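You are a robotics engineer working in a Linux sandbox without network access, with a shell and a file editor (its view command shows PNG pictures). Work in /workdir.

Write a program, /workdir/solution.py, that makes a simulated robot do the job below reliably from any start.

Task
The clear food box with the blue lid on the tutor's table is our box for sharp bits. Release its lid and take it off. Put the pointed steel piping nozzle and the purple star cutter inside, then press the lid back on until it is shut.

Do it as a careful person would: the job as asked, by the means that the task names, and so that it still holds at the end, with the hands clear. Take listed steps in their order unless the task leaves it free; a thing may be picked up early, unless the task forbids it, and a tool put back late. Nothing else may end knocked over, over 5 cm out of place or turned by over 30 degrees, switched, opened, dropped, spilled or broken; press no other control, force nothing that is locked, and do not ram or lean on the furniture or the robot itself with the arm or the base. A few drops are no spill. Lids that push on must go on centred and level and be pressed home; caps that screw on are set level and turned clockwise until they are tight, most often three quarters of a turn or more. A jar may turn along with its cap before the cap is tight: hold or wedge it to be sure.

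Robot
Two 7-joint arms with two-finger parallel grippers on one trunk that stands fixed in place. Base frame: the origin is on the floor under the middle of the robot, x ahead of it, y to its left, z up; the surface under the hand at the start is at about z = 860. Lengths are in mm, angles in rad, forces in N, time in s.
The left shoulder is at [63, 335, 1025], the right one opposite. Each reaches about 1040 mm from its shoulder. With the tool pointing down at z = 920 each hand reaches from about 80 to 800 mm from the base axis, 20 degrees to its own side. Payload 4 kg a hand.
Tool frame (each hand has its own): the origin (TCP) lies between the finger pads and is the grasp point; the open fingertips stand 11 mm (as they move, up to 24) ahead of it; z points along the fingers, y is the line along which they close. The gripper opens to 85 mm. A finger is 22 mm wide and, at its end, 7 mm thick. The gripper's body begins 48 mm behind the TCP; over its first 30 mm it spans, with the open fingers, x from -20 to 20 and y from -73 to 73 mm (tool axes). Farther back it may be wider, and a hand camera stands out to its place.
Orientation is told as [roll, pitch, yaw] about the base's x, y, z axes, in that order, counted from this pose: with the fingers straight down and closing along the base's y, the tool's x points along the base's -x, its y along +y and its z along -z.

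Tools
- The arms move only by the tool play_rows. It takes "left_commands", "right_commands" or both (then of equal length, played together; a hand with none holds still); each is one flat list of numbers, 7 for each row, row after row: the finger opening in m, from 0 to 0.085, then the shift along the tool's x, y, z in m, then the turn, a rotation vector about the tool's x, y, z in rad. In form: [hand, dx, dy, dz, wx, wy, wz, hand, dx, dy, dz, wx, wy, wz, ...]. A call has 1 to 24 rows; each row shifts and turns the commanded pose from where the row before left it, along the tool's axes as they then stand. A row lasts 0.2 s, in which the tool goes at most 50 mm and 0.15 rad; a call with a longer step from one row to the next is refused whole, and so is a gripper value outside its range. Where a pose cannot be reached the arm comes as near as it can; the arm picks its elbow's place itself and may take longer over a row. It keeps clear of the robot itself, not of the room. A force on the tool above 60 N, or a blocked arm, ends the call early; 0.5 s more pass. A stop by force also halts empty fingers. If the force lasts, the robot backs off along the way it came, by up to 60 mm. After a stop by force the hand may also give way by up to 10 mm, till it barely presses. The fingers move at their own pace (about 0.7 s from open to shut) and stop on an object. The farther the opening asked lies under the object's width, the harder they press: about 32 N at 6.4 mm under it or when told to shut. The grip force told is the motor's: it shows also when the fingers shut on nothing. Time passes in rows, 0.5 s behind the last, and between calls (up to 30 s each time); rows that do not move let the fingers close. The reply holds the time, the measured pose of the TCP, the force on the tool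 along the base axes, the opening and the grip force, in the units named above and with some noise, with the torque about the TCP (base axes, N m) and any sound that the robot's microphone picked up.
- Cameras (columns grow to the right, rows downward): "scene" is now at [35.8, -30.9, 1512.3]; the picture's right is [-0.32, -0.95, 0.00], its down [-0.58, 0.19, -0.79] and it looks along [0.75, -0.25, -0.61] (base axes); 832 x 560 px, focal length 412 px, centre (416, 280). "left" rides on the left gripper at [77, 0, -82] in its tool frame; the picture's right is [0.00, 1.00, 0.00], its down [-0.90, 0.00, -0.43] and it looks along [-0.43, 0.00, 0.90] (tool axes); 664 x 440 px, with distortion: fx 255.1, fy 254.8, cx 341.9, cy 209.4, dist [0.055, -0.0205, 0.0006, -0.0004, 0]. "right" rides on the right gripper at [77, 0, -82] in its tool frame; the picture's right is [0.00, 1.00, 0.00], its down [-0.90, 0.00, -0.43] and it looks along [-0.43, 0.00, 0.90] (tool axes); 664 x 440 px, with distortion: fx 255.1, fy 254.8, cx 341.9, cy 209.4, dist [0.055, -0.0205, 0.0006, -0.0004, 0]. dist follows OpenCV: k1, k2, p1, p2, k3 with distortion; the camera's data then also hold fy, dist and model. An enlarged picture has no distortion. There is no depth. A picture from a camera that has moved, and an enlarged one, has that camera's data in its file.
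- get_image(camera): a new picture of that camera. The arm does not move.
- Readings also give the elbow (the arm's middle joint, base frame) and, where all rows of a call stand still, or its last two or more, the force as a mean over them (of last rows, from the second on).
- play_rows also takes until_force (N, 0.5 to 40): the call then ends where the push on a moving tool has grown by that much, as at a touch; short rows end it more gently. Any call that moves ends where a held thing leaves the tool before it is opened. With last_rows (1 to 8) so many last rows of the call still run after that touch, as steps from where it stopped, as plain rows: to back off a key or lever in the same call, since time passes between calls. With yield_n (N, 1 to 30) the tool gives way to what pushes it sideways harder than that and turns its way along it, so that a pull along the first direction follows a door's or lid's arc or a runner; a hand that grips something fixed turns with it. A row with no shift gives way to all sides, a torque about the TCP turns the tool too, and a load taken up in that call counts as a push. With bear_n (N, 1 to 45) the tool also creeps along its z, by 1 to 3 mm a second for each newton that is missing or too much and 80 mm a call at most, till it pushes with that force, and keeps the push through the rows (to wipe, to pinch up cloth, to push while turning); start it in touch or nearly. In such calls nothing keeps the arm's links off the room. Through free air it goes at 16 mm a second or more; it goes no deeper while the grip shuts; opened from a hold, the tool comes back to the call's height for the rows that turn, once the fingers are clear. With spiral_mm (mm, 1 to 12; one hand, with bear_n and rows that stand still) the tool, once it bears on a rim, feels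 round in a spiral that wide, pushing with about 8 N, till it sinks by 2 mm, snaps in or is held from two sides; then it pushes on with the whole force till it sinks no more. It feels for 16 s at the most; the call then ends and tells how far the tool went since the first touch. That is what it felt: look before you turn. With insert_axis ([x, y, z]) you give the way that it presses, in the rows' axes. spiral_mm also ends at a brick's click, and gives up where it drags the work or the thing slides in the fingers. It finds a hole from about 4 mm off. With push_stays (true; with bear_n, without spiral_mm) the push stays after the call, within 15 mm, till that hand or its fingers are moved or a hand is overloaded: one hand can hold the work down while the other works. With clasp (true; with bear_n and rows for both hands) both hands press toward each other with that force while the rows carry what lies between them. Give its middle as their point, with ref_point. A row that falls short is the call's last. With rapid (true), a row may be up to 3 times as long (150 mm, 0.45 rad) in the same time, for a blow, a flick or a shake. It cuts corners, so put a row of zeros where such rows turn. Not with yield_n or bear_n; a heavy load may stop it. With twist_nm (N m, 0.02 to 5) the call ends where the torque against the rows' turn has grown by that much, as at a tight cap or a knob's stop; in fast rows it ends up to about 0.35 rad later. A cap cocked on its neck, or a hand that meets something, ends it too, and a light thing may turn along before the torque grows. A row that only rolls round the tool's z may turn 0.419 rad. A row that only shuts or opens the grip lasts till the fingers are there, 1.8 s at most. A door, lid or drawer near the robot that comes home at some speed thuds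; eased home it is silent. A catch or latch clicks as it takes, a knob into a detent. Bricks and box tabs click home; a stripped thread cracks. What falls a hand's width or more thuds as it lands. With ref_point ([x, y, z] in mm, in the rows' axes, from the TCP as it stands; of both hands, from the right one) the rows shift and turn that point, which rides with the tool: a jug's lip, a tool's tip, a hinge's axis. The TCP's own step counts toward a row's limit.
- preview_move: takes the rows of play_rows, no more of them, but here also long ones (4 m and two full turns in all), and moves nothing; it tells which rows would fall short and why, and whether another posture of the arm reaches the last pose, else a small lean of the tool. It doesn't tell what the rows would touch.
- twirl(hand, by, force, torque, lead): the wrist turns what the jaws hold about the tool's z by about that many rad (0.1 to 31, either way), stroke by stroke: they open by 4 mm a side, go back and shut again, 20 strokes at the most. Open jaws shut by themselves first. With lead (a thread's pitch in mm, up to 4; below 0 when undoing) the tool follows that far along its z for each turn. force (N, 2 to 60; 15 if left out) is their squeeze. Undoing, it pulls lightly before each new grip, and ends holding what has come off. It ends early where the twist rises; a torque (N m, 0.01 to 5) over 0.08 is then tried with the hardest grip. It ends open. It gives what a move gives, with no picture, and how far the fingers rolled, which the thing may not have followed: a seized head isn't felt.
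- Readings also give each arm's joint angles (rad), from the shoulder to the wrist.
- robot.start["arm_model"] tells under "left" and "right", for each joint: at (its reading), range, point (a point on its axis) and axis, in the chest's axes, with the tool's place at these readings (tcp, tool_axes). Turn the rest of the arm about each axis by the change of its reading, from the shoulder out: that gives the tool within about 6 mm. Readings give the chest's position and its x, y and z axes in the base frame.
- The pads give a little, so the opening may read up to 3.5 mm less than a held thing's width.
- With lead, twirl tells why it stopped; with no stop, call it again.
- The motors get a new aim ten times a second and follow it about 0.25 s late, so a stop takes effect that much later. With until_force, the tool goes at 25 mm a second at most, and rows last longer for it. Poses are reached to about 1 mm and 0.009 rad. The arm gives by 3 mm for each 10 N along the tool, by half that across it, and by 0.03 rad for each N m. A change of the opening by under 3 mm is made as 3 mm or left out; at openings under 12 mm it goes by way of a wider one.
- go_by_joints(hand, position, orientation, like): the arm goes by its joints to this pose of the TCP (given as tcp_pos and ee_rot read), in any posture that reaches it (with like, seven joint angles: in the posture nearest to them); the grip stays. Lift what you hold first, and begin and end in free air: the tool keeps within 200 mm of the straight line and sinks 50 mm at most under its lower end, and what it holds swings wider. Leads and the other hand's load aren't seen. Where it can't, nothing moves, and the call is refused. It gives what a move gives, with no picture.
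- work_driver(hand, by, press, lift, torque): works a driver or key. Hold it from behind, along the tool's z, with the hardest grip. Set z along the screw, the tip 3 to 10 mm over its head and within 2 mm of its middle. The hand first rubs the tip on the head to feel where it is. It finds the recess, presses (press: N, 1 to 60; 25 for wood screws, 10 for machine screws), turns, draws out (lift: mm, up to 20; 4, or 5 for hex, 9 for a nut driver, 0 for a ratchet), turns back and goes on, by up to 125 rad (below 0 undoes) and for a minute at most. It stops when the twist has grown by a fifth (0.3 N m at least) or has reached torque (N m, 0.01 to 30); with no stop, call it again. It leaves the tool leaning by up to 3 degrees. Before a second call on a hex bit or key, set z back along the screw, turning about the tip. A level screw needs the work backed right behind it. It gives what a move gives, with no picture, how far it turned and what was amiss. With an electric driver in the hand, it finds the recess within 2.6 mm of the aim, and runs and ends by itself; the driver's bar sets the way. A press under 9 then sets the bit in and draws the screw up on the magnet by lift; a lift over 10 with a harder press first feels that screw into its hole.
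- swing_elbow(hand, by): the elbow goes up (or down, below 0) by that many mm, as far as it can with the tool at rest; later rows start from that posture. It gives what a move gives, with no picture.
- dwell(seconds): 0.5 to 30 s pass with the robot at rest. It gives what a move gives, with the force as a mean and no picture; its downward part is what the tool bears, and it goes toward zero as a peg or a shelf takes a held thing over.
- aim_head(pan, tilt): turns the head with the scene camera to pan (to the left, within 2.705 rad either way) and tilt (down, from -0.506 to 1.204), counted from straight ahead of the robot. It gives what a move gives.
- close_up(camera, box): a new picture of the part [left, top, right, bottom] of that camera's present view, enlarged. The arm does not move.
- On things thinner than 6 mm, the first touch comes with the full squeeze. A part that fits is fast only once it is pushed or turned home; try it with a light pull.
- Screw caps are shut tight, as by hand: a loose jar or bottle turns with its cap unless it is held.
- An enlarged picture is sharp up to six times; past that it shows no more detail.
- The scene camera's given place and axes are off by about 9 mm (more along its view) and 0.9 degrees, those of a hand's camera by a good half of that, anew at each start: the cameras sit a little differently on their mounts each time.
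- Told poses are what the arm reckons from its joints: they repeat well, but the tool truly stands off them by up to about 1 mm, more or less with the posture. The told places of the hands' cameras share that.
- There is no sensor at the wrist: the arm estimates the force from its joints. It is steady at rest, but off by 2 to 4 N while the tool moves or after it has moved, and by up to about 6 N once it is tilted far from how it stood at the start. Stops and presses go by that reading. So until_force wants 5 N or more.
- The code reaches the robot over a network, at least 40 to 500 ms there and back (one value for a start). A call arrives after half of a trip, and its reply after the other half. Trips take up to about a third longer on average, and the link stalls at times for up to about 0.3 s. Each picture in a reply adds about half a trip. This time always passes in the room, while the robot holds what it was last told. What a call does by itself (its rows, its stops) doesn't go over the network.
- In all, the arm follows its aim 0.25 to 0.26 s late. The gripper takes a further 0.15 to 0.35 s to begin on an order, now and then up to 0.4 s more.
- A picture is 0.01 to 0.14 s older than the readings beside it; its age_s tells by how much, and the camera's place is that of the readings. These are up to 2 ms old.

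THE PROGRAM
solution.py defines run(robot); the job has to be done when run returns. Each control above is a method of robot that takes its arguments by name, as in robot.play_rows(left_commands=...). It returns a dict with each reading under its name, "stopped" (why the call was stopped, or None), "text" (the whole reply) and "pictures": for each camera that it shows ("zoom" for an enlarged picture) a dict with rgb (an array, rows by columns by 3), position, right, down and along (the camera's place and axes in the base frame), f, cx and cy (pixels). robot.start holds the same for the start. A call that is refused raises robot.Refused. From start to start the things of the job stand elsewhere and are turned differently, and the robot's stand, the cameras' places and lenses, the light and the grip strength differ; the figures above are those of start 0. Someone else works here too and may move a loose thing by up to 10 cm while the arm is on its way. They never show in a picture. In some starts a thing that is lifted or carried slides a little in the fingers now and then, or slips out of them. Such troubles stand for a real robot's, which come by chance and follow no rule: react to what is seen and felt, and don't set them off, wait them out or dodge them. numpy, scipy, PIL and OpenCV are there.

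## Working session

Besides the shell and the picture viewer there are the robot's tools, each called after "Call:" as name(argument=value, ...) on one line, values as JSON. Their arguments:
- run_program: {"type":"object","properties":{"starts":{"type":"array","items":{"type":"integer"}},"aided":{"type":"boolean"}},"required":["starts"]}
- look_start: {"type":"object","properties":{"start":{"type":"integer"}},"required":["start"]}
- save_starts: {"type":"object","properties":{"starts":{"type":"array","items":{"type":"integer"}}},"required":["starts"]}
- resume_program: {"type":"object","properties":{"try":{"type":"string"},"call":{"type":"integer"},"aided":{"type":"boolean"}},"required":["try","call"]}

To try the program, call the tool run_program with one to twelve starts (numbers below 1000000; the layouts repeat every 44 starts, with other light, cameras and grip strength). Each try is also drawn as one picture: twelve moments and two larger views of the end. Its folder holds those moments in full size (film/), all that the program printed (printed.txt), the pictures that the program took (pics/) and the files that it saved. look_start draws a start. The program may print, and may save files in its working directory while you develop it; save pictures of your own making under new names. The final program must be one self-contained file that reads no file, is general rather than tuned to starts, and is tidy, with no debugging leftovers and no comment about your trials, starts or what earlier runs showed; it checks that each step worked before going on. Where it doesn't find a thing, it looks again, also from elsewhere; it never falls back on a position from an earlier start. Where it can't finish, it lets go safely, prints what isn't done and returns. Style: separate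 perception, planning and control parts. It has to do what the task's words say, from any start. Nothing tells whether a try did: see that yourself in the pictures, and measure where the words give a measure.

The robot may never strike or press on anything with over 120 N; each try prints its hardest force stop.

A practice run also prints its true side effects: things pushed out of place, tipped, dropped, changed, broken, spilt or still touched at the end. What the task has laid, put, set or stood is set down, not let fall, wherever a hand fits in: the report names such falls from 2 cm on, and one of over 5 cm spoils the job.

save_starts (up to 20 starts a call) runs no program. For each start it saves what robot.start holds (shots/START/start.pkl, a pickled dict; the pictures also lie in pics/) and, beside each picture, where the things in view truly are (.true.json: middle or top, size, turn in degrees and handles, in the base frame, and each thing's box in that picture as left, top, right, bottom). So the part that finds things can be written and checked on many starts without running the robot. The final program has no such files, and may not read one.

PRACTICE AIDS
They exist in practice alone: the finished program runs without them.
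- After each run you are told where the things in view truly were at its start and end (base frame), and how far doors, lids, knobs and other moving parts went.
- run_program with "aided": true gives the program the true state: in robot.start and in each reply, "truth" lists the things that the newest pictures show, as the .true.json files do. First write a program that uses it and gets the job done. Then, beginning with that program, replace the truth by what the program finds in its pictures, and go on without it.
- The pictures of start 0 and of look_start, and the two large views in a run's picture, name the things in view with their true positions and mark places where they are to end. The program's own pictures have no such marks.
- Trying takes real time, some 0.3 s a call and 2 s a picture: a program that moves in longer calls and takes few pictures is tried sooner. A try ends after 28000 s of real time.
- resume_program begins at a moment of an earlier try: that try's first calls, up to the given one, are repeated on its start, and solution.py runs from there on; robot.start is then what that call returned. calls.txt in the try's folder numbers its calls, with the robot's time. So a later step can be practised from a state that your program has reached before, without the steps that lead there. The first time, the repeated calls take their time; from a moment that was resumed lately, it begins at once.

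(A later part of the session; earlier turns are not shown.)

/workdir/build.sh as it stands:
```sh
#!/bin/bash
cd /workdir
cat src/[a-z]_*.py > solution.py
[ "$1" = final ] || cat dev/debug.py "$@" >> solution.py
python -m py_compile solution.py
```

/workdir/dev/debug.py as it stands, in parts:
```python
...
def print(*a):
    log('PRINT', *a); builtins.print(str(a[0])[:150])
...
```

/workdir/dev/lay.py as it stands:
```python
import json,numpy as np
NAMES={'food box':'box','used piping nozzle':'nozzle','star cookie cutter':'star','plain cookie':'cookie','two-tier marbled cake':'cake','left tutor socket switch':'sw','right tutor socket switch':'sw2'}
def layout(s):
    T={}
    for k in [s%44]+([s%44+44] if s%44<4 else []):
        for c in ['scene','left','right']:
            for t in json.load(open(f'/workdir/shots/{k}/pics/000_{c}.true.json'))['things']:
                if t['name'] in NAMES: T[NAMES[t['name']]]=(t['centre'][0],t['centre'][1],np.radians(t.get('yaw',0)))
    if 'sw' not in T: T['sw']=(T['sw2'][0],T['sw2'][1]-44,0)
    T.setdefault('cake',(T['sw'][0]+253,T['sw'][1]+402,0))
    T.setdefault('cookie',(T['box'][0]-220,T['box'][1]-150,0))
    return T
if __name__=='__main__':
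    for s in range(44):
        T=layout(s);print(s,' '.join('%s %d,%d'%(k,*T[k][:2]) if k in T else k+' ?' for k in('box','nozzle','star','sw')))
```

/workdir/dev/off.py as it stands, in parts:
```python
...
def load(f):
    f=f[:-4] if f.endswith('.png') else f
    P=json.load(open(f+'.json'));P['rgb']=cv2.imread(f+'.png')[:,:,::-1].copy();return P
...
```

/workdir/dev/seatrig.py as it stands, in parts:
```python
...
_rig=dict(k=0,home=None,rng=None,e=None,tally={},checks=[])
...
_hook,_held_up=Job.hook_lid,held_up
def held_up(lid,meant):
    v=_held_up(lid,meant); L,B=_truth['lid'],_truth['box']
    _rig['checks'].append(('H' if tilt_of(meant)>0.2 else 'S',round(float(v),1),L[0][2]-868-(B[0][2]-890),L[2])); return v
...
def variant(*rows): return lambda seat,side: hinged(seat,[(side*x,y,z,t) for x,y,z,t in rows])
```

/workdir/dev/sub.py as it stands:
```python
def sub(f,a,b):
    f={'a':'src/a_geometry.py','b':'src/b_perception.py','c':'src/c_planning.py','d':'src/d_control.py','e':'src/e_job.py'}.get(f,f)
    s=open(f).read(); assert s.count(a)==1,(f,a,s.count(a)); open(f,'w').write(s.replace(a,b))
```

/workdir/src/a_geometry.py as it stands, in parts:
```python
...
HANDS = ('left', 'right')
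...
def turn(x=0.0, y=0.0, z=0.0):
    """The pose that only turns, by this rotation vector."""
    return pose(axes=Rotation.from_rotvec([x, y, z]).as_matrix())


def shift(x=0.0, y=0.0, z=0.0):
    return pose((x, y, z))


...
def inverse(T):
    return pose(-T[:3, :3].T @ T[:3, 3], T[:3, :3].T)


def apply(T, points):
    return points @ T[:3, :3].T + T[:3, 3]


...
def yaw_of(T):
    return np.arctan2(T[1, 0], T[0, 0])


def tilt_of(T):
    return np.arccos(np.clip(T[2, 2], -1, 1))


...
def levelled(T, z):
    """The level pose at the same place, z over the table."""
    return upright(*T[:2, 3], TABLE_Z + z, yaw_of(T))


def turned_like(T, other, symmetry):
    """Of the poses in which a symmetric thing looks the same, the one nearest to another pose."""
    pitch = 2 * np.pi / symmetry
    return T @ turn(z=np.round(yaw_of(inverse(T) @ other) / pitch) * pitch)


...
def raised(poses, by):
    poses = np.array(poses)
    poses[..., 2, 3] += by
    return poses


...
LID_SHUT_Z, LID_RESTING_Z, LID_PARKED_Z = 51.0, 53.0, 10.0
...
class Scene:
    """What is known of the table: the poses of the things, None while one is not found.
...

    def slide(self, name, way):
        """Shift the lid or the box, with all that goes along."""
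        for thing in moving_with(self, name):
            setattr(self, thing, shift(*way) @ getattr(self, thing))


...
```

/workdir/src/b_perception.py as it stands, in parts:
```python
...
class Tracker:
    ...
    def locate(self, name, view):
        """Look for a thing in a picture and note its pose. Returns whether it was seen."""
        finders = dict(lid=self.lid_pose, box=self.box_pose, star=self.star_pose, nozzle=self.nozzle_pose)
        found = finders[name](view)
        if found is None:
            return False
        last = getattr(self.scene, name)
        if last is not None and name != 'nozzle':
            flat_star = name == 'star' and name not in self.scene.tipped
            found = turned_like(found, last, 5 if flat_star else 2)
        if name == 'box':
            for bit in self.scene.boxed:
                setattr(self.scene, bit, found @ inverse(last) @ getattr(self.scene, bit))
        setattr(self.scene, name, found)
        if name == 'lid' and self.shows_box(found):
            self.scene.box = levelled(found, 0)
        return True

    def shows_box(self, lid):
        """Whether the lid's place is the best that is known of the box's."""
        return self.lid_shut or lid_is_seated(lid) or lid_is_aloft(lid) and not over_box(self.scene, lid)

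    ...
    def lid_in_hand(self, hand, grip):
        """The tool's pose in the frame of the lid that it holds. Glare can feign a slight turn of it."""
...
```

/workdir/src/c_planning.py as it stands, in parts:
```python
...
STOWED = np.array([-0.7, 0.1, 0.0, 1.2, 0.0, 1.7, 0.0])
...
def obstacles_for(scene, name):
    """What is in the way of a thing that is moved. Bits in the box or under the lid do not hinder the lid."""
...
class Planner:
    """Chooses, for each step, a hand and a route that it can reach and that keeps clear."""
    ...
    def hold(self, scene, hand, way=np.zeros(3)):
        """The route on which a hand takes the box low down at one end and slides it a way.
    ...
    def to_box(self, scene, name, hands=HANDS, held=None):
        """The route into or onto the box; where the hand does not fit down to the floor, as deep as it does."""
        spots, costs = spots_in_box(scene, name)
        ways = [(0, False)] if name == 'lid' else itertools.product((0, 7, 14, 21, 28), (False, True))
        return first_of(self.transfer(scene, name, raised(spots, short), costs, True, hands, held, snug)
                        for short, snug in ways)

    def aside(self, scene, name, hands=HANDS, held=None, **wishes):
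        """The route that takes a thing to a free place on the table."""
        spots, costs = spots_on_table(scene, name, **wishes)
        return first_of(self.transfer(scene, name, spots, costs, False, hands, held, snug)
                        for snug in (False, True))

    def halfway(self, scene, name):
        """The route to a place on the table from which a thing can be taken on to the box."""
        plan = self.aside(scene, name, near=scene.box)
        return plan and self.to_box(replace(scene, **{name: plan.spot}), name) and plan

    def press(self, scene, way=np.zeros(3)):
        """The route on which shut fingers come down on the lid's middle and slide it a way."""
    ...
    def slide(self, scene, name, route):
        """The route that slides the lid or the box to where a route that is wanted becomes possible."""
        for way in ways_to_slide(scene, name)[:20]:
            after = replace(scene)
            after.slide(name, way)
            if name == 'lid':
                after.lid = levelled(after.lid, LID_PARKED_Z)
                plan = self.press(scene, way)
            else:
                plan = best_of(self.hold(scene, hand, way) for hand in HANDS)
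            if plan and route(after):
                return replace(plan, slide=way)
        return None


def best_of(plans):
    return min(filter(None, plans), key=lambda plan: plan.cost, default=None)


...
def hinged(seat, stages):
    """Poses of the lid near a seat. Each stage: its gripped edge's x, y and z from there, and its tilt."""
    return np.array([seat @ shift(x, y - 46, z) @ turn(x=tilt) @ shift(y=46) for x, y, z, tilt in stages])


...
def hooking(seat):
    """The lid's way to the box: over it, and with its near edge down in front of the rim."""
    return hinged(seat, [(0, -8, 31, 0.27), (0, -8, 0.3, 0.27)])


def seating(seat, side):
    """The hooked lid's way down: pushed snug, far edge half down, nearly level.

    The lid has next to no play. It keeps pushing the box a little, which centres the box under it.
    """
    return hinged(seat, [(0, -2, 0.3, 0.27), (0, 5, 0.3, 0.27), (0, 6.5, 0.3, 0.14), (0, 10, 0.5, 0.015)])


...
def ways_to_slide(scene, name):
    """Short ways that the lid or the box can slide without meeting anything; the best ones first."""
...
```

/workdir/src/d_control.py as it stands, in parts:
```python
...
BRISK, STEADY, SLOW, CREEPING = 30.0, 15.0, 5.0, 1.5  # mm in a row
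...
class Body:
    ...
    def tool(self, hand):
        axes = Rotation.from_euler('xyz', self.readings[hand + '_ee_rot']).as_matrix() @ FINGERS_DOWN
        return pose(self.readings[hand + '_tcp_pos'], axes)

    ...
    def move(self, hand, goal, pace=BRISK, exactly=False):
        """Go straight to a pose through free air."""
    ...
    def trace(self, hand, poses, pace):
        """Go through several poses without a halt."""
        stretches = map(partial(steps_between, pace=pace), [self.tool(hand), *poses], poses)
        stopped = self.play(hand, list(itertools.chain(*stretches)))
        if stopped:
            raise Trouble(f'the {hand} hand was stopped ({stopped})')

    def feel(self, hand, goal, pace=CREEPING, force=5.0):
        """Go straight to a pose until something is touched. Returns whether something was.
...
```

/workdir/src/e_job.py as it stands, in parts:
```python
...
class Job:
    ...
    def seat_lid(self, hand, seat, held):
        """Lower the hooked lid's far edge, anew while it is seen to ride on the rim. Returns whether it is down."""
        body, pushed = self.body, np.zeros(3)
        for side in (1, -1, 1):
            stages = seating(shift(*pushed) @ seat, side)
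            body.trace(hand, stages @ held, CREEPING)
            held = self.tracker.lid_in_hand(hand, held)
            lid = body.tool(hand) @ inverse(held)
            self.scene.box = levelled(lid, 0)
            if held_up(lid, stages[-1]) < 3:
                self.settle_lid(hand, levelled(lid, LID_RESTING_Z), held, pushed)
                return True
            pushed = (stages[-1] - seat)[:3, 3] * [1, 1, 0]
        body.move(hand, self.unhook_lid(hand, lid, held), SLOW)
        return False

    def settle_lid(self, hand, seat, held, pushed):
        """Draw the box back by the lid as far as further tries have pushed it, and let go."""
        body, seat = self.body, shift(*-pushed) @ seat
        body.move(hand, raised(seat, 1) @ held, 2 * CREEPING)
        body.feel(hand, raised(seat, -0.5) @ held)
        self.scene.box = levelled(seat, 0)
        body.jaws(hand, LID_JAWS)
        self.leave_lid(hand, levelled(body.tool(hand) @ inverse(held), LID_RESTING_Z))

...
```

```bash
cd /workdir; cat dev/seatrig.py; cat dev/rigsum.py; cat dev/debug.py; ls dev
```

```text
# many seatings in one aided run, without letting go; VARIANTS, TRIALS, SIGMA come after this file
ATTEMPTS = 25
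_rig=dict(k=0,home=None,rng=None,e=None,tally={},checks=[])
def true_seat(like):
    B=_truth['box']; return turned_like(upright(*B[0][:2],913,np.radians(B[1])),like,2)
_hook,_held_up=Job.hook_lid,held_up
def held_up(lid,meant):
    v=_held_up(lid,meant); L,B=_truth['lid'],_truth['box']
    _rig['checks'].append(('H' if tilt_of(meant)>0.2 else 'S',round(float(v),1),L[0][2]-868-(B[0][2]-890),L[2])); return v
def settle_lid(self,hand,seat,held,pushed):
    b=self.body; now=true_seat(seat); home=turned_like(_rig['home'],seat,2)
    share=stations(now[None],home[None],20)[0][min(20,int(20*35/max(apart(now,home)[0],1)))]
    _rig['moved']=np.round(apply(inverse(_rig['from']),now[:3,3])[:2]).tolist()
    seat=share@inverse(now)@seat
    b.move(hand,raised(seat,1)@held,2*CREEPING); b.feel(hand,raised(seat,-0.5)@held)
    self.eyes.look(hand); L,B=_truth['lid'],_truth['box']; _rig['end']=(L[0][2],L[2],round(float(np.linalg.norm(np.array(L[0][:2])-B[0][:2])),1))
    if self.tracker.lid_shut: log('   ## snapped'); raise Trouble('snapped')
    b.move(hand,self.unhook_lid(hand,seat,held),SLOW)
Job.settle_lid=settle_lid
def hook_lid(self,plan):
    global seating
    b,hand,held=self.body,plan.hand,plan.grip; names=list(VARIANTS)
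    if _rig['rng'] is None:
        _rig['rng']=np.random.default_rng(int(abs(plan.spot[0,3])*1000)); _rig['home']=true_seat(plan.spot)
    nominal=min([pinch_pose(r) for r in (-np.pi/2,np.pi/2)],key=lambda g:apart(g,held)[1])
    home=turned_like(_rig['home'],plan.spot,2)
    while _rig['k']<TRIALS*len(names):
        held=self.tracker.lid_in_hand(hand,held); B=_truth['box']
        if B[0][2]>891 or B[2]>1:
            log('   ## box is up',B); print('box up'); raise SystemExit
        if apart(held,nominal)[1]>0.12 or apart(held,nominal)[0]>7: log('   ## slid'); return False
        k=_rig['k']; _rig['k']+=1
        if k%len(names)==0: _rig['e']=_rig['rng'].normal(size=5)*SIGMA; _rig['order']=_rig['rng'].permutation(names)
        e,name=_rig['e'],str(_rig['order'][k%len(names)])
        seat=_rig['from']=true_seat(home); seating=VARIANTS[name]; _rig.update(checks=[],end=None,moved=None)
        b.move(hand,hooking(seat)[0]@held,STEADY)
        went=_hook(self,replace(plan,grip=held,spot=seat@upright(*e[:4])@turn(y=e[4])))
        tries=sum(c[0]=='S' for c in _rig['checks'])
        mark='-' if not tries else 'n' if not went else 'X' if _rig['end'][0]>923 else str(tries)
        log('   ## trial',name,mark,np.round(e*[1,1,1,57.3,57.3],1).tolist(),_rig['checks'],'moved',_rig['moved'],'end',_rig['end'])
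        _rig['tally'].setdefault(name,[]).append(mark)
        if not went and not tries: b.move(hand,raised(b.tool(hand),15),SLOW)
    raise SystemExit
Job.hook_lid=hook_lid
_run0=_run
def _run(robot):
    try: _run0(robot)
    except SystemExit: pass
    print(' '.join(n+':'+''.join(v) for n,v in sorted(_rig['tally'].items())))
def variant(*rows): return lambda seat,side: hinged(seat,[(side*x,y,z,t) for x,y,z,t in rows])
import sys,glob,re,collections,numpy as np
rows=[]
for f in sorted(sum((glob.glob('/workdir/runs/%s_*/log.txt'%b) for b in sys.argv[1].split(',')),[])):
    L=open(f).read().split('\n')
    for i,l in enumerate(L):
        m=re.search(r'## trial (\S+) (\S) (\[.*?\])(.*)',l)
        if m:
            nxt=next((x for x in L[i+1:] if '##' in x),'')
            rows.append((f.split('/')[-2],m[1],m[2],eval(m[3]),m[4],'slid' in nxt))
T=collections.defaultdict(collections.Counter)
for r in rows: T[r[1]][r[2]]+=1; T[r[1]]['slid after '+r[2]]+=r[5]
for k,v in sorted(T.items()): print(k,dict(sorted(v.items())))
if len(sys.argv)>2:
    for r in rows:
        if r[1] in sys.argv[2].split(',') and r[2] in sys.argv[3]: print(r[0][4:],*r[1:5],'SLID'*r[5])


# ---- development only
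import builtins, time, traceback, sys
np.set_printoptions(suppress=True, precision=1, linewidth=200)
_log = open('log.txt', 'w')
_clock = [0.0]
def log(*a): builtins.print('%6.1f' % _clock[0], *a, file=_log, flush=True)
def print(*a):
    log('PRINT', *a); builtins.print(str(a[0])[:150])
def fmt(T):
    if T is None: return 'None'
    return '(%.1f %.1f %.1f y%.1f t%.1f)' % (*T[:3, 3], np.degrees(yaw_of(T)), np.degrees(tilt_of(T)))
_truth = {}
_NAMES = {'food box': 'box', 'used piping nozzle': 'nozzle', 'star cookie cutter': 'star', 'lid': 'lid'}
_ncall = [0]
_call = Body.call
def call(self, control, **kw):
    reply = _call(self, control, **kw); _clock[0] = reply.get('clock', _clock[0]); _ncall[0] += 1
    T = reply.get('truth')
    if T:
        for t in (T.get('things', T) if isinstance(T, dict) else T):
            if t['name'] in _NAMES: _truth[_NAMES[t['name']]] = (t['centre'], t.get('yaw'), t.get('tilt'), round(_clock[0]))
    h = kw.get('hand') or next((x for x in HANDS if x + '_commands' in kw), None)
    extra = [l for l in reply['text'].split('\n') if not l.startswith(('left_', 'right_', 'chest', 'head ', 'clock', 'stopped')) and 'allow a turn' not in l and l.strip()]
    if h:
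        log('   #%d' % _ncall[0], control[:4], h[0], len(kw.get(h + '_commands', [])) // 7, {k: v for k, v in kw.items() if k in ('until_force', 'bear_n')} or '', reply[h + '_tcp_pos'], reply[h + '_ee_rot'], 'F', reply[h + '_contact_force'], 'M', reply[h + '_moment'], 'gap', reply[h + '_finger_gap'], ('STOP ' + reply['stopped'][:90]) if reply['stopped'] else '', [e[:120] for e in extra] or '')
    return reply
Body.call = call
def wrap(cls, name, show=None):
    f = getattr(cls, name)
    def g(self, *a, **k):
        if show is None: log('>>', name, *[x for x in a if isinstance(x, str)], '#%d' % _ncall[0])
        r = f(self, *a, **k)
        if show: show(self, r, *a, **k)
        return r
    setattr(cls, name, g)
for _n in 'hook_lid seat_lid open_box make_room take_lid park_lid lay_lid_down put_lid_on press_lid slide prepare_route set_aside put_in let_go search survey set_down'.split(): wrap(Job, _n)
wrap(Tracker, 'locate', lambda s, r, name, view: log(' = ', name, view.camera, r and fmt(getattr(s.scene, name)), 'TIPPED' if name in s.scene.tipped else '', 'truth', _truth.get(name)))
wrap(Tracker, 'lid_in_hand', lambda s, r, hand, grip: log(' =  in hand', step_of(grip @ inverse(r)) * [1, 1, 1, 57.3, 57.3, 57.3], fmt(s.body.tool(hand) @ inverse(r)), _truth.get('lid')))
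wrap(Job, 'begin', lambda s, r, *a, **k: log(' -  plan', r.hand, 'cost %.1f' % r.cost, fmt(r.spot), r.postures[0].round(2).tolist(), s.body.posture(r.hand).round(2).tolist()))
_solve = solve_mount
def solve_mount(*a, **k):
    r = _solve(*a, **k); log(' =  mount', step_of(r[0]) * [1, 1, 1, 1000, 1000, 1000], fmt(r[1]), 'misfit %.2f' % r[2], [round(float(s.support), 2) for s in a[0]], _truth.get('lid')); return r
_fit = fit_outline
_spot_box = spot_box
def spot_box(*a):
    r = _spot_box(*a); _supports.append(round(float(r[1]), 2)); return r
def fit_outline(view, image, shape, *a, **k):
    r = _fit(view, image, shape, *a, **k); _supports.append(round(float(r.support), 2)); return r
_supports = []
for _n in ('lid', 'box', 'star'):
    def _show(s, r, *a, _n=_n, **k):
        log('      fit', _n, _supports[-3:]); _supports.clear()
    wrap(Eyes, _n, _show)
_meet = meeting_point
def meeting_point(rays):
    r = _meet(rays); log('      icing', r[0], '%.1f' % r[1]); return r
import pickle, copy
_meta = []
_vinit = View.__init__
def _vi(self, camera, picture, *a):
    _vinit(self, camera, picture, *a); self.key = int(np.asarray(picture['rgb']).astype(np.int64).sum())
    if _meta and _open[0]: _meta[-1]['zoom_keys'].append(self.key)
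View.__init__ = _vi
_open = [False]
def _record(kind, eyes, view, **kw):
    sc = eyes.scene
    _meta.append(dict(kind=kind, key=view.key, zoom_keys=[], camera=view.camera, told=view.told, f=view.f, mount=eyes.mounts[view.camera], scene=dict(vars(sc)), truth=copy.deepcopy(_truth), t=_clock[0], **kw))
    pickle.dump(_meta, open('meta.pkl', 'wb'))
for _n in ('lid', 'box', 'star', 'icing'):
    def _mk(_n, f):
        def g(self, view, *a):
            _record(_n, self, view, args=a if _n != 'star' else (0,)); _open[0] = True
            try: return f(self, view, *a)
            finally:
                _open[0] = False; pickle.dump(_meta, open('meta.pkl', 'wb'))
        return g
    setattr(Eyes, _n, _mk(_n, getattr(Eyes, _n)))
_run = run
def run(robot):
    t = time.process_time()
    try: _run(robot)
    except BaseException:
        log(traceback.format_exc()); raise
    log('END cpu %.0f calls %d' % (time.process_time() - t, _ncall[0]))
base.py
chaos.py
debug.py
e1.py
e2.py
icing_set.py
inhand.py
jobsim.py
lay.py
list.py
meas.py
mont.py
off.py
pics_of.py
plansim.py
reg.py
regshow.py
rigsum.py
seatchaos.py
seatmc.py
seatrig.py
seats.py
shoves.py
state.py
sub.py
```

```bash
cd /workdir; cat dev/off.py; cat > /tmp/t1.py <<'E'
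from off import *
import pickle
for r in ['068_start2002','068_start2009','066_start2008']:
    M=pickle.load(open(f'/workdir/runs/{r}/meta.pkl','rb'))
    s=Scene(**M[-1]['scene'])
    print(r, s.boxed, s.tipped)
    for n in ('box','lid','nozzle','star','cookie','cake'):
        T=getattr(s,n); print('  ',n, None if T is None else (T[:3,3].round(0), round(np.degrees(yaw_of(T))), round(np.degrees(tilt_of(T)))), None if T is None else apply(inverse(s.box),T[:3,3]).round(0))
    print('  truth',M[-1]['truth'])
    print('  obstacles',list(obstacles_for(s,'lid')))
E
./py /tmp/t1.py
```

```text
import sys,json,glob,pickle,time
sys.path.insert(0,'/workdir/dev')
for _f in sorted(glob.glob('/workdir/src/[a-z]_*.py')): exec(compile(open(_f).read(),_f,'exec'))
from lay import layout
np.set_printoptions(suppress=True,precision=2,linewidth=170)
def load(f):
    f=f[:-4] if f.endswith('.png') else f
    P=json.load(open(f+'.json'));P['rgb']=cv2.imread(f+'.png')[:,:,::-1].copy();return P
def true_scene(s):
    T=layout(s);u=lambda n,z=0: upright(T[n][0],T[n][1],860+z,T[n][2])
    return Scene(table=upright(T['sw'][0]+253,T['sw'][1]+17,860),box=u('box'),lid=u('box',51),nozzle=u('nozzle'),star=u('star'),cookie=u('cookie'),cake=u('cake'))
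def start_of(f): return int(f.split('_start')[1].split('/')[0].split('_')[0])
def save(name,im):
    cv2.imwrite(name,np.clip(im,0,255)[...,::-1].astype('u1') if im.ndim==3 else np.clip(im,0,255).astype('u1'))
def overlay(s,shape,scale=1):
    im=np.clip(s.view.rgb,0,255).astype('u1');im=cv2.resize(im,None,fx=scale,fy=scale)
    pts,_=outline_samples(s.view,shape,s.pose,2.0,LID_FLAPS if shape is LID_SHAPE else ())
    for p in s.view.project(apply(s.pose,pts)): cv2.circle(im,tuple(((p+.5)*scale).round().astype(int)),1,(255,0,0),-1)
    for p in s.pixels: cv2.circle(im,tuple(((p+.5)*scale).round().astype(int)),1,(0,255,0),-1)
    return im
def mount(*v): return nudge(np.array(v)/[1,1,1,1000,1000,1000])
068_start2002 frozenset({'nozzle', 'star'}) frozenset()
   box (array([582.,  33., 860.]), -89, 0) [0. 0. 0.]
   lid (array([ 607., -184.,  870.]), -88, 0) [217.  20.  10.]
   nozzle (array([542., -13., 864.]), -6, 0) [ 45. -41.   4.]
   star (array([550.,  51., 864.]), 175, 0) [-19. -32.   4.]
   cookie (array([ 358., -127.,  860.]), 2, 0) [ 154. -228.    0.]
   cake (array([516., 484., 860.]), 3, 0) [-452.  -56.   -0.]
  truth {'box': ([581.0, 33.0, 890.0], 90.0, 0, 998), 'nozzle': ([577.0, -25.0, 885.0], -38.0, 0, 998), 'star': ([585.0, 49.0, 874.0], 36.0, 0, 998), 'lid': ([601.0, -182.0, 878.0], 92.0, 0, 990)}
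  obstacles ['table', 'rail', 'trunk', 'cake', 'cookie', 'box', 'walls', 'nozzle']
068_start2009 frozenset({'nozzle', 'star'}) frozenset()
   box (array([658.,  38., 860.]), -86, 0) [0. 0. 0.]
   lid (array([593., 221., 870.]), -29, 0) [-187.  -53.   10.]
   nozzle (array([612., -11., 864.]), -6, 0) [ 46. -49.   4.]
   star (array([617.,  44., 864.]), -7, 0) [ -9. -40.   4.]
   cookie (array([ 399., -129.,  860.]), 0, 0) [ 151. -269.    0.]
   cake (array([523., 536., 860.]), -1, 0) [-506. -104.    0.]
  truth {'box': ([657.0, 37.0, 890.0], 93.0, 0, 901), 'nozzle': ([665.0, -20.0, 885.0], -114.0, 0, 901), 'star': ([660.0, 45.0, 874.0], 75.0, 0, 901), 'lid': ([595.0, 220.0, 878.0], 151.0, 0, 898)}
  obstacles ['table', 'rail', 'trunk', 'cake', 'cookie', 'box', 'walls', 'star', 'nozzle']
066_start2008 frozenset({'nozzle', 'star'}) frozenset()
   box (array([ 673., -169.,  860.]), 90, 0) [0. 0. 0.]
   lid (array([ 486., -120.,  870.]), -90, 0) [ 48. 187.  10.]
   nozzle (array([ 673., -120.,  864.]), 2, 0) [50.  1.  4.]
   star (array([ 673., -176.,  864.]), 1, 0) [-6.  0.  4.]
   cookie (array([ 400., -331.,  860.]), 0, 0) [-163.  273.    0.]
   cake (array([515., 441., 860.]), -1, 0) [609. 161.   0.]
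  truth {'box': ([674.0, -170.0, 890.0], 90.0, 0, 1378), 'nozzle': ([675.0, -114.0, 885.0], 148.0, 0, 1378), 'star': ([679.0, -182.0, 874.0], -70.0, 0, 1378), 'lid': ([492.0, -120.0, 878.0], 90.0, 0, 1344)}
  obstacles ['table', 'rail', 'trunk', 'cake', 'cookie', 'box', 'walls']
```

```bash
cd /workdir; grep -v '^ *[0-9.]* *#' runs/066_start2008/log.txt | tail -60 | cut -c1-200
```

```text
1377.8       fit box [0.23, 0.23, 0.25]
1377.8  =  box scene (673.4 -169.4 860.0 y89.7 t0.0)  truth ([674.0, -170.0, 890.0], 90.0, 0, 1378)
1377.8 >> put_lid_on #834
1377.8 >> prepare_route lid #834
1377.8 >> slide #834
1377.8 PRINT Trouble: no hand has a free route.
1377.8 >> let_go #834
1377.8 >> survey #834
1377.8       fit lid [0.77, 0.86, 0.77]
1377.8  =  lid scene (486.4 -120.2 870.0 y-90.3 t0.0)  truth ([492.0, -120.0, 878.0], 90.0, 0, 1344)
1377.8       fit box [0.23, 0.23, 0.23]
1377.8  =  box scene (673.4 -169.4 860.0 y89.7 t0.0)  truth ([674.0, -170.0, 890.0], 90.0, 0, 1378)
1377.8 >> put_lid_on #838
1377.8 >> prepare_route lid #838
1377.8 >> slide #838
1377.8 PRINT Trouble: no hand has a free route.
1377.8 >> let_go #838
1377.8 >> survey #838
1377.8       fit lid [0.78, 0.84, 0.79]
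1377.8  =  lid scene (486.4 -120.1 870.0 y-90.2 t0.0)  truth ([492.0, -120.0, 878.0], 90.0, 0, 1344)
1377.8       fit box [0.23, 0.23, 0.24]
1377.8  =  box scene (673.4 -169.4 860.0 y89.7 t0.0)  truth ([674.0, -170.0, 890.0], 90.0, 0, 1378)
1377.8 >> put_lid_on #842
1377.8 >> prepare_route lid #842
1377.8 >> slide #842
1377.8 PRINT Trouble: no hand has a free route.
1377.8 >> let_go #842
1377.8 >> survey #842
1377.8       fit lid [0.77, 0.84, 0.76]
1377.8  =  lid scene (486.4 -120.1 870.0 y-90.1 t0.0)  truth ([492.0, -120.0, 878.0], 90.0, 0, 1344)
1377.8       fit box [0.23, 0.23, 0.25]
1377.8  =  box scene (673.4 -169.4 860.0 y89.7 t0.0)  truth ([674.0, -170.0, 890.0], 90.0, 0, 1378)
1377.8 >> put_lid_on #846
1377.8 >> prepare_route lid #846
1377.8 >> slide #846
1377.8 PRINT Trouble: no hand has a free route.
1377.8 >> let_go #846
1377.8 >> survey #846
1377.8       fit lid [0.77, 0.86, 0.77]
1377.8  =  lid scene (486.5 -120.2 870.0 y-90.3 t0.0)  truth ([492.0, -120.0, 878.0], 90.0, 0, 1344)
1377.8       fit box [0.24, 0.24, 0.24]
1377.8  =  box scene (673.4 -169.4 860.0 y89.7 t0.0)  truth ([674.0, -170.0, 890.0], 90.0, 0, 1378)
1377.8 >> put_lid_on #850
1377.8 >> prepare_route lid #850
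1377.8 >> slide #850
1377.8 PRINT Trouble: no hand has a free route.
1377.8 >> let_go #850
1377.8 >> survey #850
1377.8       fit lid [0.77, 0.85, 0.77]
1377.8  =  lid scene (486.4 -120.1 870.0 y-90.1 t0.0)  truth ([492.0, -120.0, 878.0], 90.0, 0, 1344)
1377.8       fit box [0.23, 0.23, 0.24]
1377.8  =  box scene (673.4 -169.4 860.0 y89.7 t0.0)  truth ([674.0, -170.0, 890.0], 90.0, 0, 1378)
1377.8 >> put_lid_on #854
1377.8 >> prepare_route lid #854
1377.8 >> slide #854
1377.8 PRINT Trouble: no hand has a free route.
1377.8 >> let_go #854
1377.8 PRINT Not done: the lid is not shut.
1377.8 PRINT late:nYYnYYnY low:YYYnYYYn v0:-nnYYnn zig:YYnYYYn
1377.8 END cpu 511 calls 854
```

```bash
cd /workdir; grep -v '^ *[0-9.]* *#' runs/066_start2008/log.txt | awk '$1>1290 && $1<1378' | head -70 | cut -c1-200; cat > /tmp/t2.py <<'E'
from off import *
import pickle,time
r='066_start2008'
M=pickle.load(open(f'/workdir/runs/{r}/meta.pkl','rb'))
s=Scene(**M[-1]['scene'])
st=pickle.load(open('/workdir/shots/28/start.pkl','rb')) if glob.glob('/workdir/shots/28/start.pkl') else None
print(st is not None)
P=Planner(st,lambda h:STOWED)
for f in ['to_box','halfway']:
    t=time.time(); r=getattr(P,f)(s,'lid'); print(f,r and (r.hand,r.cost,r.spot[:3,3]),time.time()-t)
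r=P.aside(s,'lid',near=s.box); print(r and (r.hand,r.cost,r.spot[:3,3]))
r=P.aside(s,'lid'); print(r and (r.hand,r.cost,r.spot[:3,3]))
print(ways_to_slide(s,'lid')); print(ways_to_slide(s,'box')); print(s.table[:3,3])
E
./py /tmp/t2.py
```

```text
1291.0  =  in hand [ 2.8  1.9 -1.5  1.  -1.2 -0. ] (636.5 -176.2 956.0 y-91.1 t16.8) ([631.0, -174.0, 965.0], 89.0, 17, 1291)
1303.2  =  in hand [-2.   4.5  7.4 10.5  1.  -0. ] (657.7 -170.8 911.0 y-91.5 t7.8) ([650.0, -170.0, 932.0], 89.0, 30, 1303)
1308.3  =  in hand [-1.7  4.4  7.3 10.5  1.  -0. ] (646.2 -171.9 965.0 y-91.1 t25.8) ([633.0, -171.0, 983.0], 89.0, 48, 1308)
1308.3 >> lay_lid_down left #778
1308.3  =  in hand [ 1.6  6.9  8.7 15.4 -0.6 -0.1] (647.1 -172.3 964.2 y-91.4 t25.2) ([633.0, -171.0, 983.0], 89.0, 48, 1308)
1323.2 PRINT Trouble: the lid has not gone onto the box.
1323.2 >> let_go #786
1339.0 >> survey #791
1339.0       fit lid [0.78, 0.85, 0.78]
1339.0  =  lid scene (486.4 -120.2 870.0 y-90.2 t0.0)  truth ([492.0, -120.0, 878.0], 90.0, 0, 1332)
1339.0       fit box [0.14, 0.24]
1339.0  =  box scene False  truth ([674.0, -170.0, 890.0], 90.0, 0, 1339)
1339.0 >> search box #794
1344.3  -  plan right cost 0.1 None [0.38, 0.31, 0.0, 1.61, 0.21, 0.83, -0.49] [0.36, 0.32, -0.03, 1.61, 0.22, 0.84, -0.51]
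1344.3       fit box [0.11, 0.52, 0.62]
1344.3  =  box right (673.4 -169.4 860.0 y89.7 t0.0)  truth ([674.0, -170.0, 890.0], 90.0, 0, 1344)
1344.3 >> put_lid_on #797
1344.3 >> prepare_route lid #797
1344.3 >> slide #797
1344.3 PRINT Trouble: no hand has a free route.
1344.3 >> let_go #797
1377.8 >> survey #798
1377.8       fit lid [0.77, 0.86, 0.77]
1377.8  =  lid scene (486.5 -120.2 870.0 y-90.3 t0.0)  truth ([492.0, -120.0, 878.0], 90.0, 0, 1344)
1377.8       fit box [0.23, 0.23, 0.25]
1377.8  =  box scene (673.4 -169.4 860.0 y89.7 t0.0)  truth ([674.0, -170.0, 890.0], 90.0, 0, 1378)
1377.8 >> put_lid_on #802
1377.8 >> prepare_route lid #802
1377.8 >> slide #802
1377.8 PRINT Trouble: no hand has a free route.
1377.8 >> let_go #802
1377.8 >> survey #802
1377.8       fit lid [0.77, 0.86, 0.77]
1377.8  =  lid scene (486.5 -120.2 870.0 y-90.3 t0.0)  truth ([492.0, -120.0, 878.0], 90.0, 0, 1344)
1377.8       fit box [0.24, 0.24, 0.25]
1377.8  =  box scene (673.4 -169.4 860.0 y89.7 t0.0)  truth ([674.0, -170.0, 890.0], 90.0, 0, 1378)
1377.8 >> put_lid_on #806
1377.8 >> prepare_route lid #806
1377.8 >> slide #806
1377.8 PRINT Trouble: no hand has a free route.
1377.8 >> let_go #806
1377.8 >> survey #806
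1377.8       fit lid [0.79, 0.85, 0.78]
1377.8  =  lid scene (486.4 -120.1 870.0 y-90.2 t0.0)  truth ([492.0, -120.0, 878.0], 90.0, 0, 1344)
1377.8       fit box [0.23, 0.23, 0.25]
1377.8  =  box scene (673.4 -169.4 860.0 y89.7 t0.0)  truth ([674.0, -170.0, 890.0], 90.0, 0, 1378)
1377.8 >> put_lid_on #810
1377.8 >> prepare_route lid #810
1377.8 >> slide #810
1377.8 PRINT Trouble: no hand has a free route.
1377.8 >> let_go #810
1377.8 >> survey #810
1377.8       fit lid [0.78, 0.86, 0.78]
1377.8  =  lid scene (486.5 -120.2 870.0 y-90.3 t0.0)  truth ([492.0, -120.0, 878.0], 90.0, 0, 1344)
1377.8       fit box [0.23, 0.23, 0.23]
1377.8  =  box scene (673.4 -169.4 860.0 y89.7 t0.0)  truth ([674.0, -170.0, 890.0], 90.0, 0, 1378)
1377.8 >> put_lid_on #814
1377.8 >> prepare_route lid #814
1377.8 >> slide #814
1377.8 PRINT Trouble: no hand has a free route.
1377.8 >> let_go #814
1377.8 >> survey #814
1377.8       fit lid [0.79, 0.85, 0.79]
1377.8  =  lid scene (486.4 -120.1 870.0 y-90.2 t0.0)  truth ([492.0, -120.0, 878.0], 90.0, 0, 1344)
1377.8       fit box [0.23, 0.23, 0.25]
1377.8  =  box scene (673.4 -169.4 860.0 y89.7 t0.0)  truth ([674.0, -170.0, 890.0], 90.0, 0, 1378)
1377.8 >> put_lid_on #818
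1377.8 >> prepare_route lid #818
1377.8 >> slide #818
1377.8 PRINT Trouble: no hand has a free route.
True
to_box None 0.0032935142517089844
halfway None 0.011621713638305664
None
None
[[   0.     45.      0.  ]
 [  17.22   41.57    0.  ]
 [ -17.22   41.57    0.  ]
 [   0.     80.      0.  ]
 [  31.82   31.82    0.  ]
 [  30.61   73.91    0.  ]
 [ -31.82   31.82    0.  ]
 [   0.    120.      0.  ]
 [  45.92  110.87    0.  ]
 [  41.57   17.22    0.  ]
 [ -30.61   73.91    0.  ]
 [ -41.57   17.22    0.  ]
 [  45.      0.      0.  ]
 [  31.82  -31.82    0.  ]
 [  17.22  -41.57    0.  ]
 [  41.57  -17.22    0.  ]
 [ -45.      0.      0.  ]
 [  -0.    -45.      0.  ]
 [  56.57   56.57    0.  ]
 [ -41.57  -17.22    0.  ]
 [ -17.22  -41.57    0.  ]
 [ -31.82  -31.82    0.  ]
 [ -45.92  110.87    0.  ]
 [ -56.57   56.57    0.  ]
 [  30.61  -73.91    0.  ]
 [ -73.91   30.61    0.  ]
 [  -0.    -80.      0.  ]
 [  56.57  -56.57    0.  ]
 [  73.91   30.61    0.  ]
 [ -80.      0.      0.  ]
 [ -73.91  -30.61    0.  ]
 [ -56.57  -56.57    0.  ]
 [  84.85   84.85    0.  ]
 [ -30.61  -73.91    0.  ]
 [  45.92 -110.87    0.  ]
 [ -84.85   84.85    0.  ]
 [  73.91  -30.61    0.  ]
 [  80.      0.      0.  ]
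 [  -0.   -120.      0.  ]
 [  84.85  -84.85    0.  ]]
[[  17.22   41.57    0.  ]
 [   0.     45.      0.  ]
 [   0.     80.      0.  ]
 [   0.    120.      0.  ]
 [  30.61   73.91    0.  ]
 [  31.82   31.82    0.  ]
 [ -17.22   41.57    0.  ]
 [  45.92  110.87    0.  ]
 [  41.57   17.22    0.  ]
 [  56.57   56.57    0.  ]
 [ -30.61   73.91    0.  ]
 [  45.      0.      0.  ]
 [ -31.82   31.82    0.  ]
 [  41.57  -17.22    0.  ]
 [  73.91   30.61    0.  ]
 [  84.85   84.85    0.  ]
 [  31.82  -31.82    0.  ]
 [ -45.92  110.87    0.  ]
 [ -41.57   17.22    0.  ]
 [  17.22  -41.57    0.  ]
 [  80.      0.      0.  ]
 [  -0.    -45.      0.  ]
 [ -17.22  -41.57    0.  ]
 [ -45.      0.      0.  ]
 [ -31.82  -31.82    0.  ]
 [  73.91  -30.61    0.  ]
 [ -41.57  -17.22    0.  ]
 [ -56.57   56.57    0.  ]
 [  56.57  -56.57    0.  ]
 [  30.61  -73.91    0.  ]
 [  -0.    -80.      0.  ]
 [ -30.61  -73.91    0.  ]
 [  84.85  -84.85    0.  ]
 [  45.92 -110.87    0.  ]
 [ -56.57  -56.57    0.  ]
 [  -0.   -120.      0.  ]
 [ -73.91   30.61    0.  ]
 [ -45.92 -110.87    0.  ]
 [ -73.91  -30.61    0.  ]
 [ -80.      0.      0.  ]]
[524.22  54.3  860.  ]
```

```bash
cd /workdir; cat >> /tmp/t2.py <<'E'
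route=lambda sc: P.to_box(sc,'lid') or P.halfway(sc,'lid')
for name in ('lid','box'):
  for way in ways_to_slide(s,name):
    after=replace(s); after.slide(name,way); t=time.time()
    if name=='lid':
        after.lid=levelled(after.lid,LID_PARKED_Z); plan=P.press(s,way)
    else: plan=best_of(P.hold(s,h,way) for h in HANDS)
    print(name,way.round(),bool(plan),bool(P.aside(after,'lid')),bool(route(after)),round(time.time()-t,1))
E
./py /tmp/t2.py | tail -82
```

```text
 [ -80.      0.      0.  ]]
[524.22  54.3  860.  ]
lid [ 0. 45.  0.] True False False 0.6
lid [17. 42.  0.] True False False 0.6
lid [-17.  42.   0.] True False False 0.5
lid [ 0. 80.  0.] True False False 0.6
lid [32. 32.  0.] True False False 0.7
lid [31. 74.  0.] True False False 0.6
lid [-32.  32.   0.] True False False 0.6
lid [  0. 120.   0.] True False False 0.6
lid [ 46. 111.   0.] True False False 0.6
lid [42. 17.  0.] True False False 0.6
lid [-31.  74.   0.] True False False 0.7
lid [-42.  17.   0.] True False False 0.7
lid [45.  0.  0.] True False False 0.6
lid [ 32. -32.   0.] True False False 7.8
lid [ 17. -42.   0.] True False False 0.6
lid [ 42. -17.   0.] True False False 12.5
lid [-45.   0.   0.] True False False 0.6
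lid [ -0. -45.   0.] True False False 0.6
lid [57. 57.  0.] True False False 0.6
lid [-42. -17.   0.] True False False 0.6
lid [-17. -42.   0.] True False False 0.6
lid [-32. -32.   0.] True False False 0.7
lid [-46. 111.   0.] True False False 0.7
lid [-57.  57.   0.] True False False 0.7
lid [ 31. -74.   0.] True False False 12.5
lid [-74.  31.   0.] True False False 0.6
lid [ -0. -80.   0.] True False False 0.5
lid [ 57. -57.   0.] True True True 1.2
lid [74. 31.  0.] True True True 2.1
lid [-80.   0.   0.] True False False 0.6
lid [-74. -31.   0.] True False False 0.6
lid [-57. -57.   0.] True False False 0.6
lid [85. 85.  0.] True True True 2.1
lid [-31. -74.   0.] True False False 0.6
lid [  46. -111.    0.] True True True 1.3
lid [-85.  85.   0.] True False False 0.6
lid [ 74. -31.   0.] True True True 1.3
lid [80.  0.  0.] True True True 1.4
lid [  -0. -120.    0.] True False False 0.5
lid [ 85. -85.   0.] True True True 1.3
box [17. 42.  0.] True False False 0.4
box [ 0. 45.  0.] True False False 0.3
box [ 0. 80.  0.] True False False 0.4
box [  0. 120.   0.] True False False 0.4
box [31. 74.  0.] True False False 0.5
box [32. 32.  0.] True False False 0.4
box [-17.  42.   0.] True False False 0.3
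box [ 46. 111.   0.] True False False 0.3
box [42. 17.  0.] True False False 0.3
box [57. 57.  0.] True False False 0.4
box [-31.  74.   0.] True False False 0.4
box [45.  0.  0.] True False False 0.4
box [-32.  32.   0.] True False False 0.4
box [ 42. -17.   0.] True False False 0.4
box [74. 31.  0.] True False False 0.3
box [85. 85.  0.] True False False 0.3
box [ 32. -32.   0.] True False False 0.3
box [-46. 111.   0.] True False False 0.3
box [-42.  17.   0.] True False False 0.4
box [ 17. -42.   0.] True False False 0.4
box [80.  0.  0.] True False False 0.3
box [ -0. -45.   0.] True False False 0.4
box [-17. -42.   0.] True False False 0.4
box [-45.   0.   0.] True False False 0.4
box [-32. -32.   0.] True False False 0.4
box [ 74. -31.   0.] True False False 0.3
box [-42. -17.   0.] True False False 0.4
box [-57.  57.   0.] True False False 0.4
box [ 57. -57.   0.] True False False 0.3
box [ 31. -74.   0.] True False False 0.3
box [ -0. -80.   0.] True False False 0.4
box [-31. -74.   0.] True False False 0.4
box [ 85. -85.   0.] True False False 0.2
box [  46. -111.    0.] True False False 0.2
box [-57. -57.   0.] True False False 0.4
box [  -0. -120.    0.] True False False 0.3
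box [-74.  31.   0.] True False False 0.3
box [ -46. -111.    0.] True False False 0.3
box [-74. -31.   0.] True False False 0.2
box [-80.   0.   0.] True False False 0.2
```

```bash
cd /workdir; cat /tmp/v.py; ls -t /tmp/*.py | head; cat > /tmp/e.py <<'E'
from sub import sub
sub('c',"for way in ways_to_slide(scene, name)[:20]:","for way in ways_to_slide(scene, name):")
sub('a','''    def slide(self, name, way):
        """Shift the lid''','''    def place_box(self, T):
        """Note that the box stands under a pose; the bits in it have gone along."""
        last = T if self.box is None else self.box
        self.box = turned_like(levelled(T, 0), last, 2)
        for bit in self.boxed:
            setattr(self, bit, self.box @ inverse(last) @ getattr(self, bit))

    def slide(self, name, way):
        """Shift the lid''')
sub('b','''        if name == 'box':
            for bit in self.scene.boxed:
                setattr(self.scene, bit, found @ inverse(last) @ getattr(self.scene, bit))
        setattr(self.scene, name, found)
        if name == 'lid' and self.shows_box(found):
            self.scene.box = levelled(found, 0)
        return True
''','''        if name != 'box':
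            setattr(self.scene, name, found)
        if name == 'box' or name == 'lid' and self.shows_box(found):
            self.scene.place_box(found)
        return True
''')
sub('e',"            self.scene.box = levelled(lid, 0)\n","            self.scene.place_box(lid)\n")
sub('e',"        self.scene.box = levelled(seat, 0)\n","        self.scene.place_box(seat)\n")
E
./py /tmp/e.py; grep -n "scene.box =\|scene.box," src/*.py | grep " = "
```

```text
SIGMA=np.array([1.3,1.2,0.9,0.017,0.008]); TRIALS=8
VARIANTS=dict(
 low=variant((0,-2,.3,.27),(0,5,.3,.27),(0,6.5,.3,.14),(0,10,.5,.015)),
 flap=variant((0,-6,.3,.27),(4.6,-6,.3,.27),(1.8,-4,.3,.27),(1.8,5,.3,.27),(1.8,6.5,.3,.14),(1.8,10,.5,.015)),
 zig=variant((0,-3,.3,.27),(3,0,.3,.27),(-2.5,3,.3,.27),(1.2,5.5,.3,.25),(0,7,.3,.14),(0,10,.5,.015)))
/tmp/t2.py
/tmp/t1.py
/tmp/x1.py
/tmp/st.py
/tmp/v.py
/tmp/ed.py
/tmp/x.py
/tmp/s2008.py
/tmp/att9.py
/tmp/s.py
src/b_perception.py:533:        self.scene.lid, self.scene.box = lid, levelled(lid, 0)
```

```bash
cd /workdir; cat > /tmp/e.py <<'E'
from sub import sub
sub('c','''    """Poses of the lid near a seat. Each stage: its gripped edge's x, y and z from there, and its tilt."""
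    return np.array([seat @ shift(x, y - 46, z) @ turn(x=tilt) @ shift(y=46) for x, y, z, tilt in stages])
''','''    """Poses of the lid near a seat. Each stage: its gripped edge's x, y and z from there, and its turn."""
    return np.array([seat @ shift(x, y - 46, z) @ turn(*angles) @ shift(y=46) for x, y, z, *angles in stages])
''')
sub('c',"def seating(seat, side):","def seating(seat):")
sub('e','''        for side in (1, -1, 1):
            stages = seating(shift(*pushed) @ seat, side)
''','''        for _ in range(3):
            stages = seating(shift(*pushed) @ seat)
''')
E
./py /tmp/e.py
python - <<'E'
s=open('/workdir/dev/seatrig.py').read()
s=s.replace("    global seating\n","").replace("seating=VARIANTS[name]; ","").replace("went=_hook(self,","went=VARIANTS[name](self,")
s=s.replace("mark='-' if not tries else 'n' if not went else 'X' if _rig['end'][0]>923 else str(tries)","hooks=sum(c[0]=='H' for c in _rig['checks']); mark='-' if not tries else 'n' if not went else 'X' if _rig['end'][0]>923 else ('123' if hooks==1 else 'abc')[tries-1]")
s=s[:s.index('def variant(')]
open('/workdir/dev/seatrig.py','w').write(s)
E
cat > /tmp/v.py <<'E'
SIGMA=np.array([1.5,1.2,0.9,0.017,0.008]); TRIALS=8
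def one_flap(push,back,roll=.07,z=10):
    def hook(self,plan):
        body,hand,held=self.body,plan.hand,plan.grip
        for side in (1,-1):
            over,beside,*nudging=hinged(plan.spot,[(side*x,-8,h,.27,side*roll) for x,h in [(5,21),(5,z),(-push,z),(-back,z)]])
            seat=plan.spot@shift(x=-side*back); hooked=hooking(seat)[1]
            body.move(hand,over@held,SLOW,exactly=True)
            body.feel(hand,beside@held)
            for p in nudging: body.move(hand,p@held,CREEPING)
            body.feel(hand,hooked@held)
            held=self.tracker.lid_in_hand(hand,held)
            if held_up(body.tool(hand)@inverse(held),hooked)<3.5: return self.seat_lid(hand,seat,held)
            body.move(hand,raised(body.tool(hand),20),SLOW)
            plan=replace(plan,spot=seat)
        return False
    return hook
def slide_in(tilt,back):
    def hook(self,plan):
        body,hand,held=self.body,plan.hand,plan.grip
        for _ in range(2):
            over,low,near,hooked=hinged(plan.spot,[(0,-back,21,tilt),(0,-back,.3,tilt),(0,-20,.3,tilt),(0,-8,.3,.27)])
            body.move(hand,over@held,SLOW,exactly=True)
            body.feel(hand,low@held)
            body.trace(hand,np.array([near,hooked])@held,2*CREEPING)
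            held=self.tracker.lid_in_hand(hand,held)
            if held_up(body.tool(hand)@inverse(held),hooked)<3.5: return self.seat_lid(hand,plan.spot,held)
            body.move(hand,raised(body.tool(hand),20),SLOW)
        return False
    return hook
VARIANTS=dict(plain=_hook,flap=one_flap(5,3),slide=slide_in(.19,52))
E
./build.sh dev/seatrig.py /tmp/v.py
```

```text
(no output)
```

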